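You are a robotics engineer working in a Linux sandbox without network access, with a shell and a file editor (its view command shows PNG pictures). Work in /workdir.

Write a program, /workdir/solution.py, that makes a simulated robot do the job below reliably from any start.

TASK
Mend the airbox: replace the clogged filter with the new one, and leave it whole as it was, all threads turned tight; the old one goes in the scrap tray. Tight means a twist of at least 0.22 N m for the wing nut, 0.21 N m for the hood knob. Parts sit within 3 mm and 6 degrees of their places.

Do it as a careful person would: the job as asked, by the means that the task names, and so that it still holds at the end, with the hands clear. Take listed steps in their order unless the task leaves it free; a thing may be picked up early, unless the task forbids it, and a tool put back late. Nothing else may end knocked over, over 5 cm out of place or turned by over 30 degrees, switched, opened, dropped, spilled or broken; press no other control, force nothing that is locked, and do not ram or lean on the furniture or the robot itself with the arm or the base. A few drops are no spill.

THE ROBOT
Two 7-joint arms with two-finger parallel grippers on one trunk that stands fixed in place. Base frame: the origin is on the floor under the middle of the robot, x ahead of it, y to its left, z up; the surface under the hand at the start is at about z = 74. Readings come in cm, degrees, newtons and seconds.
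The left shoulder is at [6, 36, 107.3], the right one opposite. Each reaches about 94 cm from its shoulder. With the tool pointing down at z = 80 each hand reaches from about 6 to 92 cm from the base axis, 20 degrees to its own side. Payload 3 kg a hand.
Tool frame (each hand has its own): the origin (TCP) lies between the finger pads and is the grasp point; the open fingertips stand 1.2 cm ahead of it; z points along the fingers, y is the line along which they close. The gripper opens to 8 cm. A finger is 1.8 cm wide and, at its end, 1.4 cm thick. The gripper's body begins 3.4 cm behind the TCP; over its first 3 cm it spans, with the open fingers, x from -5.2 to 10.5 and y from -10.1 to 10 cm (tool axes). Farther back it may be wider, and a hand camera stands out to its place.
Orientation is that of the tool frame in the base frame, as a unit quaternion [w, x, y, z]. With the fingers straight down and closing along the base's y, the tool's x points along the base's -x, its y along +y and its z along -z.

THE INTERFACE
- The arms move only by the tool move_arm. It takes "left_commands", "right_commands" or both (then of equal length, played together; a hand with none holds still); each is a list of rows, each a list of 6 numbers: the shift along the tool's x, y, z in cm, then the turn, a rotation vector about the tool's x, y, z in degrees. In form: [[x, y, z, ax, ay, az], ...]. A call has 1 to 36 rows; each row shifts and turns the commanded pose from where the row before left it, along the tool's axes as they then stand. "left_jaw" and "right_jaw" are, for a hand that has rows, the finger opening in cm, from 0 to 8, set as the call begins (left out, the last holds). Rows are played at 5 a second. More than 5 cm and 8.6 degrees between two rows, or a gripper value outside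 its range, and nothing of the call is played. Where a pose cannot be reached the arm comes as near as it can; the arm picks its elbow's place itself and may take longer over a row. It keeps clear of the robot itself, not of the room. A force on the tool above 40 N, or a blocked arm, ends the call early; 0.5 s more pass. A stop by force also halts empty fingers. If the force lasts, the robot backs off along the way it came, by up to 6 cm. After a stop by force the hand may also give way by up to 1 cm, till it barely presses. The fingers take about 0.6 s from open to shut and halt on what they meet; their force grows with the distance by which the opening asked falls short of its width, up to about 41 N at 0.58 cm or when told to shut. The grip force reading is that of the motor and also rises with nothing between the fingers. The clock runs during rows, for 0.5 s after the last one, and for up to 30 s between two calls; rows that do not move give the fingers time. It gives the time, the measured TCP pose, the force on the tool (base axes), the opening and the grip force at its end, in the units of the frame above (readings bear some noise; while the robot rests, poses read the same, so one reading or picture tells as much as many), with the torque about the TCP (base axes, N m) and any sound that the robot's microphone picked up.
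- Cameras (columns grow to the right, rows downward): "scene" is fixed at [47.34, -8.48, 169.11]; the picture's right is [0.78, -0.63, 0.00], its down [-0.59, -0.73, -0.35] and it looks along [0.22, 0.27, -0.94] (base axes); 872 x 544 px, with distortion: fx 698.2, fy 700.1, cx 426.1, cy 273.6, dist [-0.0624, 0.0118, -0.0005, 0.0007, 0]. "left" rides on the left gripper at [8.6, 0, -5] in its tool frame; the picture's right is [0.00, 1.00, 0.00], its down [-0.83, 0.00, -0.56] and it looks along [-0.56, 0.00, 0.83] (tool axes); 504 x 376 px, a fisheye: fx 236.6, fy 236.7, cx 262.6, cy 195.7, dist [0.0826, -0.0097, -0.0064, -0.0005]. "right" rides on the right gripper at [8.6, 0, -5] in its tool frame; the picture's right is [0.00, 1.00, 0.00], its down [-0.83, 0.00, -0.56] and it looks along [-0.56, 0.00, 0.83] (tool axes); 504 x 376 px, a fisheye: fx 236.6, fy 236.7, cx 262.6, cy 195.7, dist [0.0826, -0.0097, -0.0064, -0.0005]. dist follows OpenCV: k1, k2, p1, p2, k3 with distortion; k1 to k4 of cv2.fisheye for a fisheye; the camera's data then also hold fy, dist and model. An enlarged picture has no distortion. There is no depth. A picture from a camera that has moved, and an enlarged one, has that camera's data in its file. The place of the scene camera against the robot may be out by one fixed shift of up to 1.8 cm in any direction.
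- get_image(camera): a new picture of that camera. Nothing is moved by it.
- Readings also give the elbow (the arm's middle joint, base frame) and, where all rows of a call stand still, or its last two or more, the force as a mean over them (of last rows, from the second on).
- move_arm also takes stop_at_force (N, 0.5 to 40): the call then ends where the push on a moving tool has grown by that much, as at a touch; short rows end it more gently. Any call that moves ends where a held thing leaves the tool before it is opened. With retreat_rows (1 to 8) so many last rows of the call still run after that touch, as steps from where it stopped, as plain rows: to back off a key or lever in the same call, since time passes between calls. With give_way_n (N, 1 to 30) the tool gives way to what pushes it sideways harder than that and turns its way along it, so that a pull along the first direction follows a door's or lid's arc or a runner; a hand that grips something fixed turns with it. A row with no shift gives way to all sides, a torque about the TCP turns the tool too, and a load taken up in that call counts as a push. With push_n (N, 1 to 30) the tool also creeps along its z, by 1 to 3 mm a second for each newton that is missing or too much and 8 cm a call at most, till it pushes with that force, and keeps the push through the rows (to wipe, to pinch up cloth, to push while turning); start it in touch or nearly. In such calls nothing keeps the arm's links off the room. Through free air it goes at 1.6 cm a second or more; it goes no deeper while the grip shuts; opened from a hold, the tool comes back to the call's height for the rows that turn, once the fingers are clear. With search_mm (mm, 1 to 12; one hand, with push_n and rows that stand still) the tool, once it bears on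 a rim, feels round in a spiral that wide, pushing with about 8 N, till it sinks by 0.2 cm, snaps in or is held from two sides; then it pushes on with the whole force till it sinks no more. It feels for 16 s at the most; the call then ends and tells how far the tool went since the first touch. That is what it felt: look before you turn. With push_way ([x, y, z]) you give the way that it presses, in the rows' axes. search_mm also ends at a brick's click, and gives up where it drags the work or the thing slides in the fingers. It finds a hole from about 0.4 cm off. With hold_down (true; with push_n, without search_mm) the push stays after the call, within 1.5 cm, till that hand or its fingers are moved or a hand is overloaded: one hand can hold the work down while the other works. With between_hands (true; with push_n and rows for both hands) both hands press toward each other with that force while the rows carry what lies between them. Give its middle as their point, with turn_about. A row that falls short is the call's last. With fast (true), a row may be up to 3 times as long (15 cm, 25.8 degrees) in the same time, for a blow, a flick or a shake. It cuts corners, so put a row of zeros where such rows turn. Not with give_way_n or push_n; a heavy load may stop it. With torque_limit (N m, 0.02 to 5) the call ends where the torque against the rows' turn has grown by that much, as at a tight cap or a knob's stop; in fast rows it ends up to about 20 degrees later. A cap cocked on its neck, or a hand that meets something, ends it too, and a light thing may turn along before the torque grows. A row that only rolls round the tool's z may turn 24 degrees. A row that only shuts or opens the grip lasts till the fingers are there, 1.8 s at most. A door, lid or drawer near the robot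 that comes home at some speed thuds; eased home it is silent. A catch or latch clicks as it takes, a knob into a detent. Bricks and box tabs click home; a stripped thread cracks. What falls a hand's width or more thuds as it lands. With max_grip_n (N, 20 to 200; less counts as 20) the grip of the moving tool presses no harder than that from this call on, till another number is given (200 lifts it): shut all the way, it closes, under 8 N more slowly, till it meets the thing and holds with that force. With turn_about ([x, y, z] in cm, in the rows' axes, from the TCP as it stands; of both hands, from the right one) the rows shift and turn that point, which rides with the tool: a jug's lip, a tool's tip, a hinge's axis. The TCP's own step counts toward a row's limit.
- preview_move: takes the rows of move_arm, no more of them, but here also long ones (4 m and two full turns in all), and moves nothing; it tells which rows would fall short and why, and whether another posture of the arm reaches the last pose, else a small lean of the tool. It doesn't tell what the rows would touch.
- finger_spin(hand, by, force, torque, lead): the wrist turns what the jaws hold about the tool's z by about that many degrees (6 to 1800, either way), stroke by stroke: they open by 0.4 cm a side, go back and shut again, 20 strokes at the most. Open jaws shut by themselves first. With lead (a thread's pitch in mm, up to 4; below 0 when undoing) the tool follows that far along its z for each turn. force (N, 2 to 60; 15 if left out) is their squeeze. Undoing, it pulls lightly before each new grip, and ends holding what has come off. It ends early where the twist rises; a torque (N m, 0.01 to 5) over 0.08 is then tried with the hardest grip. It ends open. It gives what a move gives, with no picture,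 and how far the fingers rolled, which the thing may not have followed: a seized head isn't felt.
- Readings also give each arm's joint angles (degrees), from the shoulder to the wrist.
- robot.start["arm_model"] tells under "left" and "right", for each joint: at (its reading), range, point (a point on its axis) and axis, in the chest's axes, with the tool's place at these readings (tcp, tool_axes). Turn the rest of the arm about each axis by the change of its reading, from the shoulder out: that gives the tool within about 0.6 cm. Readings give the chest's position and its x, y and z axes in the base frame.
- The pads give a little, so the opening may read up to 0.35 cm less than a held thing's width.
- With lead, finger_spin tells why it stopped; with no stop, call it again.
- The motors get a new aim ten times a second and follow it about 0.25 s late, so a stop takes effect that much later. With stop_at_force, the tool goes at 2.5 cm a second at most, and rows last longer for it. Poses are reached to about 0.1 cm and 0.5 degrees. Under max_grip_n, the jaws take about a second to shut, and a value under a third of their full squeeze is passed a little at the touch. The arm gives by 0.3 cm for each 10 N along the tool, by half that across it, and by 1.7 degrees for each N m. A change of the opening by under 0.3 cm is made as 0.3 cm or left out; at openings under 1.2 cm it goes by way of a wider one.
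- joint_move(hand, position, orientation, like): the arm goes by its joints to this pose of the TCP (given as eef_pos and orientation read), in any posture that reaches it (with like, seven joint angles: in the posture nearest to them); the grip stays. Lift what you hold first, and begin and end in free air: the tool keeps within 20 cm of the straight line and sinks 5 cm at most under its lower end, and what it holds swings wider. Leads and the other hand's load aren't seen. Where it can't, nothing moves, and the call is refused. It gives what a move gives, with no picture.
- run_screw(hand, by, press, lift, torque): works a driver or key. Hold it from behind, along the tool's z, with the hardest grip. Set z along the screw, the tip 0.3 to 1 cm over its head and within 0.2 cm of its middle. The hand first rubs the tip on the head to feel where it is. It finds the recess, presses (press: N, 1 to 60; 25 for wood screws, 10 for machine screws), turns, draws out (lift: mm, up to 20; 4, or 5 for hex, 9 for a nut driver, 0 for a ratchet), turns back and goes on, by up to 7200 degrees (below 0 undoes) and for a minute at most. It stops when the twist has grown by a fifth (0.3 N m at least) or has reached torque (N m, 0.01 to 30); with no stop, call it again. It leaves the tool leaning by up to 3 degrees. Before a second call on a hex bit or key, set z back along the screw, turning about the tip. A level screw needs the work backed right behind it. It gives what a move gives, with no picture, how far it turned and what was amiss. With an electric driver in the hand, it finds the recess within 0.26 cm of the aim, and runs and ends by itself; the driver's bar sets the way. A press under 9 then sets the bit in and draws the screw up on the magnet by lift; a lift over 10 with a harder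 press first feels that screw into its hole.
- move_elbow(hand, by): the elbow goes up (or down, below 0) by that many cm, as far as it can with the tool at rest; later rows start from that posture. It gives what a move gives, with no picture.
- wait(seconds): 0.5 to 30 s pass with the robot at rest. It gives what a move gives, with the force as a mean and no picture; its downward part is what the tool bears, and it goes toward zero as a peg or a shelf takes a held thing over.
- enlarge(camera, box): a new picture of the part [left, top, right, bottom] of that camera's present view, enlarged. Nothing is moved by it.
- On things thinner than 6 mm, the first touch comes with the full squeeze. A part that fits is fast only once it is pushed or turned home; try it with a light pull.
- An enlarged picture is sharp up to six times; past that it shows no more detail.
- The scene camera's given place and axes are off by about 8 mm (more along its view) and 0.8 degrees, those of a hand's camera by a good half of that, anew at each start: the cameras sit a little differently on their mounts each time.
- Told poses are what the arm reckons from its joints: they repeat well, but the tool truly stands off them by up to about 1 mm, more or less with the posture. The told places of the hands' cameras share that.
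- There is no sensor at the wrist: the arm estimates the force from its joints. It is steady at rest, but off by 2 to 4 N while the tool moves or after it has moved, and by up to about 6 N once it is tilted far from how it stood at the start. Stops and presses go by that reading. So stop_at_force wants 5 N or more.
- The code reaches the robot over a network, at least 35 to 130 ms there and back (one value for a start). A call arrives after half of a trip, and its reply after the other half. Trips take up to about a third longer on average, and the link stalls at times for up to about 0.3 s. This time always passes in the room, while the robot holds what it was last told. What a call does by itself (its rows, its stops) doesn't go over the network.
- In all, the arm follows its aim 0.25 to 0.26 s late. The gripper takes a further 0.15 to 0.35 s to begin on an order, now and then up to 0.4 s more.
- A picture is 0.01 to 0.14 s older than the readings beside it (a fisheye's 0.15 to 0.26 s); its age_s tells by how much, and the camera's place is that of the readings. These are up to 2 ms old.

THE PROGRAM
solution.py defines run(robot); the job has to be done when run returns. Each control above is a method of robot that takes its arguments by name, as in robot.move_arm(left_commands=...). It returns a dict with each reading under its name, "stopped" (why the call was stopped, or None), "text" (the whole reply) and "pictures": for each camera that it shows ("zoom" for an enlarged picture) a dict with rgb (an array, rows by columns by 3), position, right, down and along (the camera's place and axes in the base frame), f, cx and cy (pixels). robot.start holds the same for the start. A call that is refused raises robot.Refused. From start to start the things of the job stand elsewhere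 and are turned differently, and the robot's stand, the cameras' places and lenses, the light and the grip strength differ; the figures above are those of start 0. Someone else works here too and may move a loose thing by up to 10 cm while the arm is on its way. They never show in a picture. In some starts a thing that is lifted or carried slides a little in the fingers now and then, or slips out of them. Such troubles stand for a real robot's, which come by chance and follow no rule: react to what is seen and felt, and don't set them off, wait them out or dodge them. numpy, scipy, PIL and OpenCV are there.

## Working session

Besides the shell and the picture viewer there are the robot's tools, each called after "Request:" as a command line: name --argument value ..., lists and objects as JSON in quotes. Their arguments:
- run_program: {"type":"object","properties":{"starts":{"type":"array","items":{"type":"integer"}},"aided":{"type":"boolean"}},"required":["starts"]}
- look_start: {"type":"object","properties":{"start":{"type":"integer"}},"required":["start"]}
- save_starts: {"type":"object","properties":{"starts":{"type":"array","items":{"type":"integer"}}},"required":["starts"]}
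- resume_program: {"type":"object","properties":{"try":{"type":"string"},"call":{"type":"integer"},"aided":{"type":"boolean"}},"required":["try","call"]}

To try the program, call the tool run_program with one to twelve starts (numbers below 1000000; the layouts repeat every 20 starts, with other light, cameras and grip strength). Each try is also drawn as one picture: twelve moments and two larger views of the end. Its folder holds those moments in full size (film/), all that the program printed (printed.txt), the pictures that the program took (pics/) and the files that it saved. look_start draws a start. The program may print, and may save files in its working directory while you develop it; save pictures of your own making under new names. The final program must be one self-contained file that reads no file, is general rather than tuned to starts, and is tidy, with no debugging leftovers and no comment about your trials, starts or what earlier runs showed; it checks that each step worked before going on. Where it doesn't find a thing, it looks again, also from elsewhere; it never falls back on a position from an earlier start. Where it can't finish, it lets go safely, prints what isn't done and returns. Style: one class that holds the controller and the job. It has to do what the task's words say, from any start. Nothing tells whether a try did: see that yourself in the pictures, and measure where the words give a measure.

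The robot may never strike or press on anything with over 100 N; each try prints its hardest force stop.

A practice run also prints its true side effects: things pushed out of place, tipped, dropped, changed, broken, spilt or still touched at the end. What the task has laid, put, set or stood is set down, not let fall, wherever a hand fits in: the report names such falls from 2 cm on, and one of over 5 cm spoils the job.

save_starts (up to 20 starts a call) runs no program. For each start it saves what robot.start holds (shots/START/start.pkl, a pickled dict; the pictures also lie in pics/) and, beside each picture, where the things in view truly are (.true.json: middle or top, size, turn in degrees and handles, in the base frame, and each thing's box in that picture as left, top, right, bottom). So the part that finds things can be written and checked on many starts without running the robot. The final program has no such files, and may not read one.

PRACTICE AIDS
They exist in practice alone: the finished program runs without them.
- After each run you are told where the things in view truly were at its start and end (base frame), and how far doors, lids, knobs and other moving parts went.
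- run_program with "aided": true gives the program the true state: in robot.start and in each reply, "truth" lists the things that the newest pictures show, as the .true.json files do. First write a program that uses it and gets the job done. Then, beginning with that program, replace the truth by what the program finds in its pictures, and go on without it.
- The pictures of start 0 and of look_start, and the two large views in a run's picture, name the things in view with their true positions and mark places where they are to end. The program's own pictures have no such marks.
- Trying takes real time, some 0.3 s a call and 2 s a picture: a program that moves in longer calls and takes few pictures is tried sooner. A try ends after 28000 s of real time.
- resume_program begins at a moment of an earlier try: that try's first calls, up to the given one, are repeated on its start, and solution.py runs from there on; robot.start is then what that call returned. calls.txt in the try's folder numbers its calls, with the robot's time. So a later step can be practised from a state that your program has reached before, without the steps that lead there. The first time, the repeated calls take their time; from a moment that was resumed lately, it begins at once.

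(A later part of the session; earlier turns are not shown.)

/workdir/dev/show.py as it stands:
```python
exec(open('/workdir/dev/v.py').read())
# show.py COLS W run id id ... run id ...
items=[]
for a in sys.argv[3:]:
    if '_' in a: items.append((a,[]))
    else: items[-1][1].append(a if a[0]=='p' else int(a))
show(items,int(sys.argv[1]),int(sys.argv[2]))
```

```bash
cd /workdir; cat runs/026_start16/dev.txt | cut -c1-190 | sed -n '331,500p' | grep -v "twist\|grip right hood knob\|grip left hood knob"; echo; sed -n '1,400p' runs/026_start16/moves.txt | awk '$1>=400 && $1<=482' | cut -c1-200
```

```text
   grip left hood [53.56 24.57 81.23 -0.26 -0.   -0.  ] e [-0.07  0.01 -0.09] w 5.77 h 0.02
      fit#133 check_hold HOOD [107] m 0.81 [65.04 -0.09 89.3 ] yaw 90.6 tilt 0.2
   hold hood change [-0.02  0.04  0.1  -0.12  0.2   0.49] err [ 0.05 -0.1  -0.13] yaw -0 tilt 0/0
      stop: stopped in row 16 (left hand): the force on the tool changed by as much as was asked; the commanded pose now l
   release hood [ 64.99  -0.03  85.35 -88.54   0.08  -0.08] [-0.1   0.    4.01] F [0.0, 1.0, 0.7]
[642 1415s 1372r] STEP 12 fit the hood
      fit#134 recognise HOOD [108, 109] m 0.80 [65.1  -0.14 79.66] yaw 91.4 tilt 0.2
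      fit#135 recognise HOOD [108, 109] m 0.81 [65.12 -0.13 79.66] yaw 91.4 tilt 0.0
      fit#136 recognise BASE [108, 109] m 0.54 [65.34  0.01 75.51] yaw 89.8 tilt 1.0
      fit#137 recognise BASE [108, 109] m 0.50 [65.3  -0.05 75.49] yaw 89.4 tilt 0.0
   found hood [ 0.02 -0.03  4.25] err [ 0.12 -0.13  0.11] yaw 0 tilt 0/0 | base err [ 0.3  -0.05  0.09] yaw 0 tilt 0/0
[650 1429s 1386r] STEP 13 fit the hood knob
      fit#138 recognise KNOB [110, 111] m 0.55 [53.69  2.4  75.47] yaw -120.4 tilt 0.7
      fit#139 recognise KNOB [110, 111] m 0.55 [53.71  2.41 75.47] yaw -119.9 tilt 0.0
   found hood knob [-11.38   2.51   0.06] err [0.01 0.01 0.07] yaw 7 tilt 0/0 | base 
      fit#140 pick KNOB [112] m 0.88 [53.7   2.38 75.53] yaw -119.8 tilt 0.1
      fit#141 check_hold KNOB [113] m 0.74 [65.4  -0.07 89.8 ] yaw -120.8 tilt 0.3
   hold hood knob change [-0.   -0.04 -0.03  0.13 -0.53 -0.15] err [-0.   -0.07  0.1 ] yaw 7 tilt 0/0
      stop: stopped in row 13 (right hand): the force on the tool changed by as much as was asked; the commanded pose now 
      fit#142 check_hold KNOB [114] m 0.72 [65.41 -0.05 89.33] yaw -120.9 tilt 0.2
   hold hood knob change [-0.02  0.    0.02  0.02  0.03  0.09] err [ 0.02 -0.07  0.11] yaw 7 tilt 0/1
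      stop: stopped in row 8 (right hand): the force on the tool changed by as much as was asked; the commanded pose now l
      fit#143 check_hold KNOB [115] m 0.70 [65.23 -0.05 89.28] yaw -120.5 tilt 0.2
   hold hood knob change [ 0.03 -0.02  0.    0.05 -0.03  0.  ] err [ 0.03 -0.06  0.06] yaw 8 tilt 0/1
      stop: stopped in row 9 (right hand): the force on the tool changed by as much as was asked; the commanded pose now l
      fit#144 check_hold KNOB [116] m 0.72 [65.4  -0.07 89.37] yaw -120.7 tilt 0.5
   hold hood knob change [ 0.    0.03 -0.03 -0.11  0.01  0.24] err [ 0.01 -0.08  0.07] yaw 7 tilt 0/1
      stop: stopped in row 10 (right hand): the force on the tool changed by as much as was asked; the commanded pose now 
      fit#145 check_hold KNOB [117] m 0.72 [65.17 -0.01 89.25] yaw -120.6 tilt 0.1
   hold hood knob change [ 0.02 -0.    0.04 -0.03  0.2  -0.09] err [-0.04 -0.13  0.02] yaw 7 tilt 0/1
      stop: stopped in row 7 (right hand): the force on the tool changed by as much as was asked; the commanded pose now l
      fit#146 check_hold KNOB [118] m 0.72 [65.38  0.07 89.36] yaw -120.6 tilt 0.2
   hold hood knob change [-0.01  0.04 -0.03 -0.09 -0.13  0.  ] err [-0.03 -0.03  0.04] yaw 7 tilt 0/1
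      stop: stopped in row 8 (right hand): the force on the tool changed by as much as was asked; the commanded pose now l
      fit#147 check_hold KNOB [119] m 0.70 [53.55 -0.1  79.51] yaw -120.2 tilt 0.2
   hold hood knob change [ 0.02 -0.03 -0.01  0.1  -0.08 -0.1 ] err [ 0.03 -0.08  0.12] yaw 7 tilt 0/1
      stop: stopped in row 15 (right hand): the force on the tool changed by as much as was asked; the commanded pose now 
   release hood knob [53.57  0.04 77.05 -0.23  0.8   0.34] [-11.81   0.08  -0.01] F [-0.5, 1.0, 1.9]
[706 1524s 1493r]   !! the hood knob did not go home
[706 1524s 1493r] STEP 13 fit the hood knob
      fit#148 recognise KNOB [120, 121] m 0.52 [53.54  0.02 75.42] yaw -60.9 tilt 0.5
      fit#149 recognise KNOB [120, 121] m 0.52 [53.55  0.03 75.42] yaw -60.4 tilt 0.0
   found hood knob [-11.54   0.13   0.01] err [ 0.05 -0.07  0.02] yaw 7 tilt 0/0 | base 
      fit#150 recognise BASE [122, 123] m 0.57 [65.25  0.11 75.5 ] yaw 88.6 tilt 0.9
      fit#151 recognise BASE [122, 123] m 0.55 [65.18  0.09 75.49] yaw 88.3 tilt 0.0
      fit#152 pick KNOB [124] m 0.91 [53.43  0.03 75.46] yaw -59.7 tilt 0.0
      fit#153 check_hold KNOB [125] m 0.72 [65.08  0.12 89.53] yaw -61.1 tilt 0.3
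   hold hood knob change [ 0.14 -0.04  0.03  0.09 -0.46 -0.53] err [-0.13 -0.09 -0.07] yaw 8 tilt 0/0
      stop: stopped in row 11 (left hand): the force on the tool changed by as much as was asked; the commanded pose now l
      fit#154 check_hold KNOB [126] m 0.72 [65.26  0.16 89.25] yaw -62.0 tilt 0.2
   hold hood knob change [-0.02  0.01 -0.02  0.01  0.06  0.01] err [-0.03 -0.03  0.02] yaw 7 tilt 0/1
      stop: stopped in row 10 (left hand): the force on the tool changed by as much as was asked; the commanded pose now l
   release hood knob [65.25  0.08 89.7  -2.06  0.35  0.22] [-0.08 -0.03 12.81] F [-1.6, 1.5, 0.8]
[739 1578s 1555r] STEP 13 fit the hood knob
      fit#155 recognise KNOB [127, 128] m 0.80 [65.05 -0.01 87.92] yaw -61.7 tilt 0.8
      fit#156 recognise KNOB [127, 128] m 0.80 [65.04 -0.   87.92] yaw -61.7 tilt 0.0
      fit#157 recognise BASE [127, 128] m 0.65 [65.13 -0.16 75.55] yaw 90.1 tilt 0.1
      fit#158 recognise BASE [127, 128] m 0.66 [65.13 -0.17 75.58] yaw 90.6 tilt 0.0
   found hood knob [-0.06  0.1  12.51] err [ 0.04 -0.   -0.08] yaw 7 tilt 0/0 | base err [ 0.13 -0.17  0.18] yaw 2 tilt 0/0
[746 1586s 1564r] STEP 14 tighten the hood knob
      fit#159 recognise KNOB [129, 130] m 0.84 [65.15 -0.06 88.  ] yaw -61.9 tilt 0.8
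      fit#160 recognise KNOB [129, 130] m 0.82 [65.13 -0.06 88.  ] yaw -61.8 tilt 0.0
      fit#161 recognise BASE [129, 130] m 0.51 [65.28 -0.1  75.62] yaw 89.9 tilt 0.2
      fit#162 recognise BASE [129, 130] m 0.52 [65.26 -0.09 75.65] yaw 89.8 tilt 0.0
   found hood knob [ 0.04  0.04 12.59] err [ 0.13 -0.06 -0.  ] yaw 7 tilt 0/0 | base err [ 0.26 -0.09  0.25] yaw 1 tilt 0/0
      stop: stopped in row 8 (right hand): the torque grew by the amount asked; the commanded pose is now the measured one
      fit#163 recognise KNOB [131, 132] m 0.86 [65.11 -0.08 87.53] yaw -116.7 tilt 0.5
      fit#164 recognise KNOB [131, 132] m 0.86 [65.1  -0.07 87.52] yaw -116.6 tilt 0.0
      fit#165 recognise BASE [131, 132] m 0.57 [65.24  0.04 75.64] yaw 88.9 tilt 0.1
      fit#166 recognise BASE [131, 132] m 0.62 [65.24  0.05 75.64] yaw 88.7 tilt 0.0
   found hood knob [ 0.    0.03 12.12] err [ 0.1  -0.07  0.02] yaw 7 tilt 0/0 | base err [0.24 0.05 0.24] yaw -0 tilt 0/0
[804 1755s 1839r] STEP 15 check that the old filter is still in the tray
      fit#167 recognise TRAY [133, 134] m 0.72 [67.53 21.45 75.14] yaw 90.4 tilt 1.6
      fit#168 recognise TRAY [133, 134] m 0.69 [67.49 21.45 75.13] yaw 90.1 tilt 0.0
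   found scrap tray [ 2.39 21.55 -0.28] err [-0.01 -0.05 -0.27] yaw 0 tilt 0/0 | base 
      fit#169 recognise FILTER [135, 136] m 0.82 [67.63 21.5  75.75] yaw 0.5 tilt 0.3
      fit#170 recognise FILTER [135, 136] m 0.80 [67.62 21.51 75.74] yaw 0.5 tilt 0.0
   found old filter [ 2.52 21.61  0.33] err [ 0.02 -0.09 -0.06] yaw 0 tilt 0/0 | base 
[818 1786s 1870r] END

401 right travel False d [ 0. -0.  0. 90.  0.  0.] e [ 0.02 -0.05 -0.01] [ 0.08  0.57 -0.16]  [-0.8, -0.2, -0.5] -87.5
404 right travel False d [  -6.16    9.86   -1.98 -122.92    0.      0.  ] e [ 0.09  0.   -0.15] [ 0.52 -0.27  0.69]  [-2.8, 1.3, -0.4] 43.1
405 right travel False d [  0.     0.   -11.01   0.     0.     0.  ] e [ 0.13 -0.12 -0.12] [ 0.55 -0.16  0.33]  [-1.4, 0.7, 1.1] 41.9
408 right approach False d [ 0.   0.  -2.6  0.   0.   0. ] e [ 0.13 -0.16 -0.07] [ 0.55 -0.16  0.33]  [-1.3, -0.1, 1.2] 41.9
411 right rise False d [ 0.    0.   13.61  0.    0.    0.  ] e [ 0.03 -0.03 -0.16] [ 0.41 -0.24  0.33]  [-0.5, 1.5, 0.1] 42.7
412 right park False d [-19.03 -54.77  17.07  32.92  -0.    -0.  ] e [-0.34  0.22  0.39] [0.34 0.12 0.23]  [-0.8, 3.1, -0.5] -47.3
413 left travel False d [ 19.03 -35.23 -15.09   0.     0.     0.  ] e [-0.11 -0.1  -0.09] [ 0.    0.   -0.23]  [-0.1, 1.3, 2.0] 47.1
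416 left travel False d [  0.   0.   0. -90.   0.   0.] e [-0.03 -0.07  0.01] [-0.32 -0.17  0.  ]  [-1.7, 0.8, 0.7] -34.4
419 left park False d [-19.03  35.23  15.09  90.     0.     0.  ] e [0. 0. 0.] [0. 0. 0.] stop [-1.1, 1.2, -0.1] 18.2
420 left travel False d [ 18.96 -34.43 -14.7    1.37   0.92   0.22] e [ 0.08  0.14 -0.23] [-0.46  0.23 -0.12]  [0.4, 1.4, -0.5] 6.2
423 left travel False d [  0.  -0.   0. -90.   0.   0.] e [ 0.04  0.08 -0.16] [-0.   -0.16 -0.17]  [-0.5, 0.8, 0.5] -76.3
426 left park False d [-19.12  35.12  15.09  90.     0.     0.  ] e [-0.06  0.04 -0.02] [ 0.    0.11 -0.23]  [-0.1, 0.5, -0.6] 16.9
427 right travel False d [ 19.14  54.87 -17.07 -32.84   0.     0.  ] e [-0.05  0.06 -0.18] [ 0.58 -0.05  0.26]  [-1.2, 3.0, 1.3] 43.1
428 right travel False d [  0.    -0.   -10.98   0.     0.     0.  ] e [-0.05 -0.07 -0.1 ] [0.36 0.02 0.26]  [-0.7, 2.0, 2.8] 41.7
431 right approach False d [ 0.   0.  -2.6  0.   0.   0. ] e [-0.06 -0.06 -0.08] [0.36 0.02 0.26]  [-0.4, 2.0, 0.4] 41.8
434 right rise False d [ 0.    0.   13.58  0.    0.    0.  ] e [-0.05  0.03 -0.15] [0.36 0.02 0.26]  [-2.7, 1.1, -0.9] 42.9
435 right park False d [-19.14 -54.87  17.07  32.84  -0.    -0.  ] e [-0.29  0.3   0.38] [0.34 0.12 0.35]  [0.1, 0.8, -0.1] -46.8
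436 left travel False d [ 19.14 -35.13 -15.09   0.     0.     0.  ] e [ 0.    0.07 -0.27] [-0.23  0.46 -0.23]  [-1.0, 1.1, 0.6] 9.3
439 left travel False d [  0.   0.   0. -90.   0.   0.] e [ 0.01  0.05 -0.14] [0.16 0.32 0.16]  [-1.0, 1.4, 1.3] -76.9
442 left park False d [-19.14  35.13  15.09  90.     0.     0.  ] e [-0.06  0.04  0.04] [-0.11  0.11 -0.35]  [-1.0, 1.1, 1.2] 16.3
443 right travel False d [ 19.23  54.98 -17.07 -33.37   0.     0.  ] e [-0.05  0.04 -0.16] [0.72 0.03 0.46]  [1.3, 0.2, 1.1] 44.0
444 right travel False d [  0.    -0.   -10.99   0.     0.     0.  ] e [-0.01 -0.02 -0.17] [ 0.52 -0.27  0.35]  [-0.7, 0.5, 0.9] 42.8
447 right approach False d [ 0.   0.  -2.6  0.   0.   0. ] e [-0.04 -0.1  -0.09] [ 0.52 -0.27  0.35]  [-0.1, -1.1, -0.5] 42.7
450 right rise False d [ 0.    0.   13.59  0.    0.    0.  ] e [-0.02  0.07 -0.1 ] [ 0.37 -0.35  0.35]  [-0.4, 0.9, 1.3] 43.9
451 right park False d [-19.23 -54.98  17.07  33.37  -0.    -0.  ] e [-0.29  0.27  0.41] [0.34 0.23 0.35]  [-0.2, 1.0, 1.2] -46.4
452 left travel False d [ 19.23 -35.02 -15.09   0.     0.     0.  ] e [ 0.    0.06 -0.23] [-0.23  0.23 -0.23]  [-0.9, 1.8, -0.4] 10.2
455 left travel False d [  0.   0.   0. -90.   0.   0.] e [ 0.02  0.09 -0.12] [ 0.32  0.16 -0.09]  [0.0, 1.3, 1.7] -76.5
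458 left park False d [-19.23  35.02  15.09  90.     0.     0.  ] e [-0.06  0.03  0.  ] [-0.11  0.23 -0.12]  [-1.2, 0.3, -0.2] 17.3
459 right travel False d [ 19.31  55.04 -17.07 -33.51   0.     0.  ] e [-0.04  0.07 -0.21] [ 0.47 -0.02  0.32]  [-1.0, 0.7, 0.3] 44.0
460 right travel False d [  0.    -0.   -10.97   0.     0.     0.  ] e [-0.04 -0.04 -0.16] [0.36 0.01 0.32]  [-0.8, 1.5, 2.1] 42.9
463 right approach False d [ 0.   0.  -2.6  0.   0.   0. ] e [-0.04 -0.04 -0.09] [0.36 0.01 0.32]  [-0.6, 2.3, 1.1] 42.9
466 right rise False d [ 0.    0.   13.57  0.    0.    0.  ] e [-0.07  0.05 -0.16] [ 0.33 -0.1   0.32]  [-3.1, 1.4, 2.7] 43.8
467 right park False d [-19.31 -55.04  17.07  33.51  -0.    -0.  ] e [-0.26  0.27  0.31] [0.11 0.   0.12]  [-1.1, 2.7, 1.3] -46.5
468 left travel False d [ 19.31 -34.96 -15.09   0.     0.     0.  ] e [-0.01  0.07 -0.19] [-0.23  0.34 -0.12]  [-0.8, 1.9, 1.4] 8.5
471 left travel False d [  0.   0.   0. -90.   0.   0.] e [ 0.03  0.1  -0.18] [-0.    0.16 -0.  ]  [-0.6, 2.0, -0.2] -76.9
474 left park False d [-19.31  34.96  15.09  90.     0.     0.  ] e [-0.04 -0.01 -0.01] [ 0.    0.11 -0.  ]  [-0.3, 0.6, 0.3] 16.7
475 right travel False d [ 19.33  55.09 -17.07 -33.8    0.     0.  ] e [-0.02  0.1  -0.2 ] [ 0.69 -0.09  0.38]  [-1.0, 0.3, 1.7] 44.8
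476 right travel False d [  0.     0.   -10.99   0.     0.     0.  ] e [-0.09 -0.07 -0.14] [ 0.55 -0.16  0.38]  [-1.1, 2.5, 1.6] 43.5
479 right approach False d [ 0.   0.  -2.6  0.   0.   0. ] e [-0.05 -0.03 -0.15] [ 0.55 -0.16  0.38]  [-0.7, 0.0, 2.8] 43.6
482 right rise False d [ 0.    0.   13.59  0.    0.    0.  ] e [-0.01  0.01 -0.13] [ 0.55 -0.16  0.27]  [-0.6, 1.5, 0.2] 44.6
```

```bash
cd /workdir; sed -n '400,425p' runs/026_start16/calls.txt | cut -c1-250; python3 dev/show.py 3 520 026_start16 89 94 106 p72 p73 107
```

```text
400 872.5 s enlarge
401 875.6 s move_arm
402 876.8 s wait
403 876.9 s enlarge
404 881.3 s move_arm
405 886.5 s move_arm
406 887.6 s wait
407 887.7 s enlarge
408 890.0 s move_arm
409 891.2 s move_arm
410 892.5 s move_arm
411 894.5 s move_arm
412 898.7 s move_arm
413 902.1 s move_arm
414 903.2 s wait
415 903.3 s enlarge
416 906.6 s move_arm
417 907.7 s wait
418 907.8 s enlarge
419 914.2 s move_arm
420 917.3 s move_arm
421 918.4 s wait
422 918.5 s enlarge
423 921.6 s move_arm
424 922.8 s wait
425 922.9 s enlarge
```

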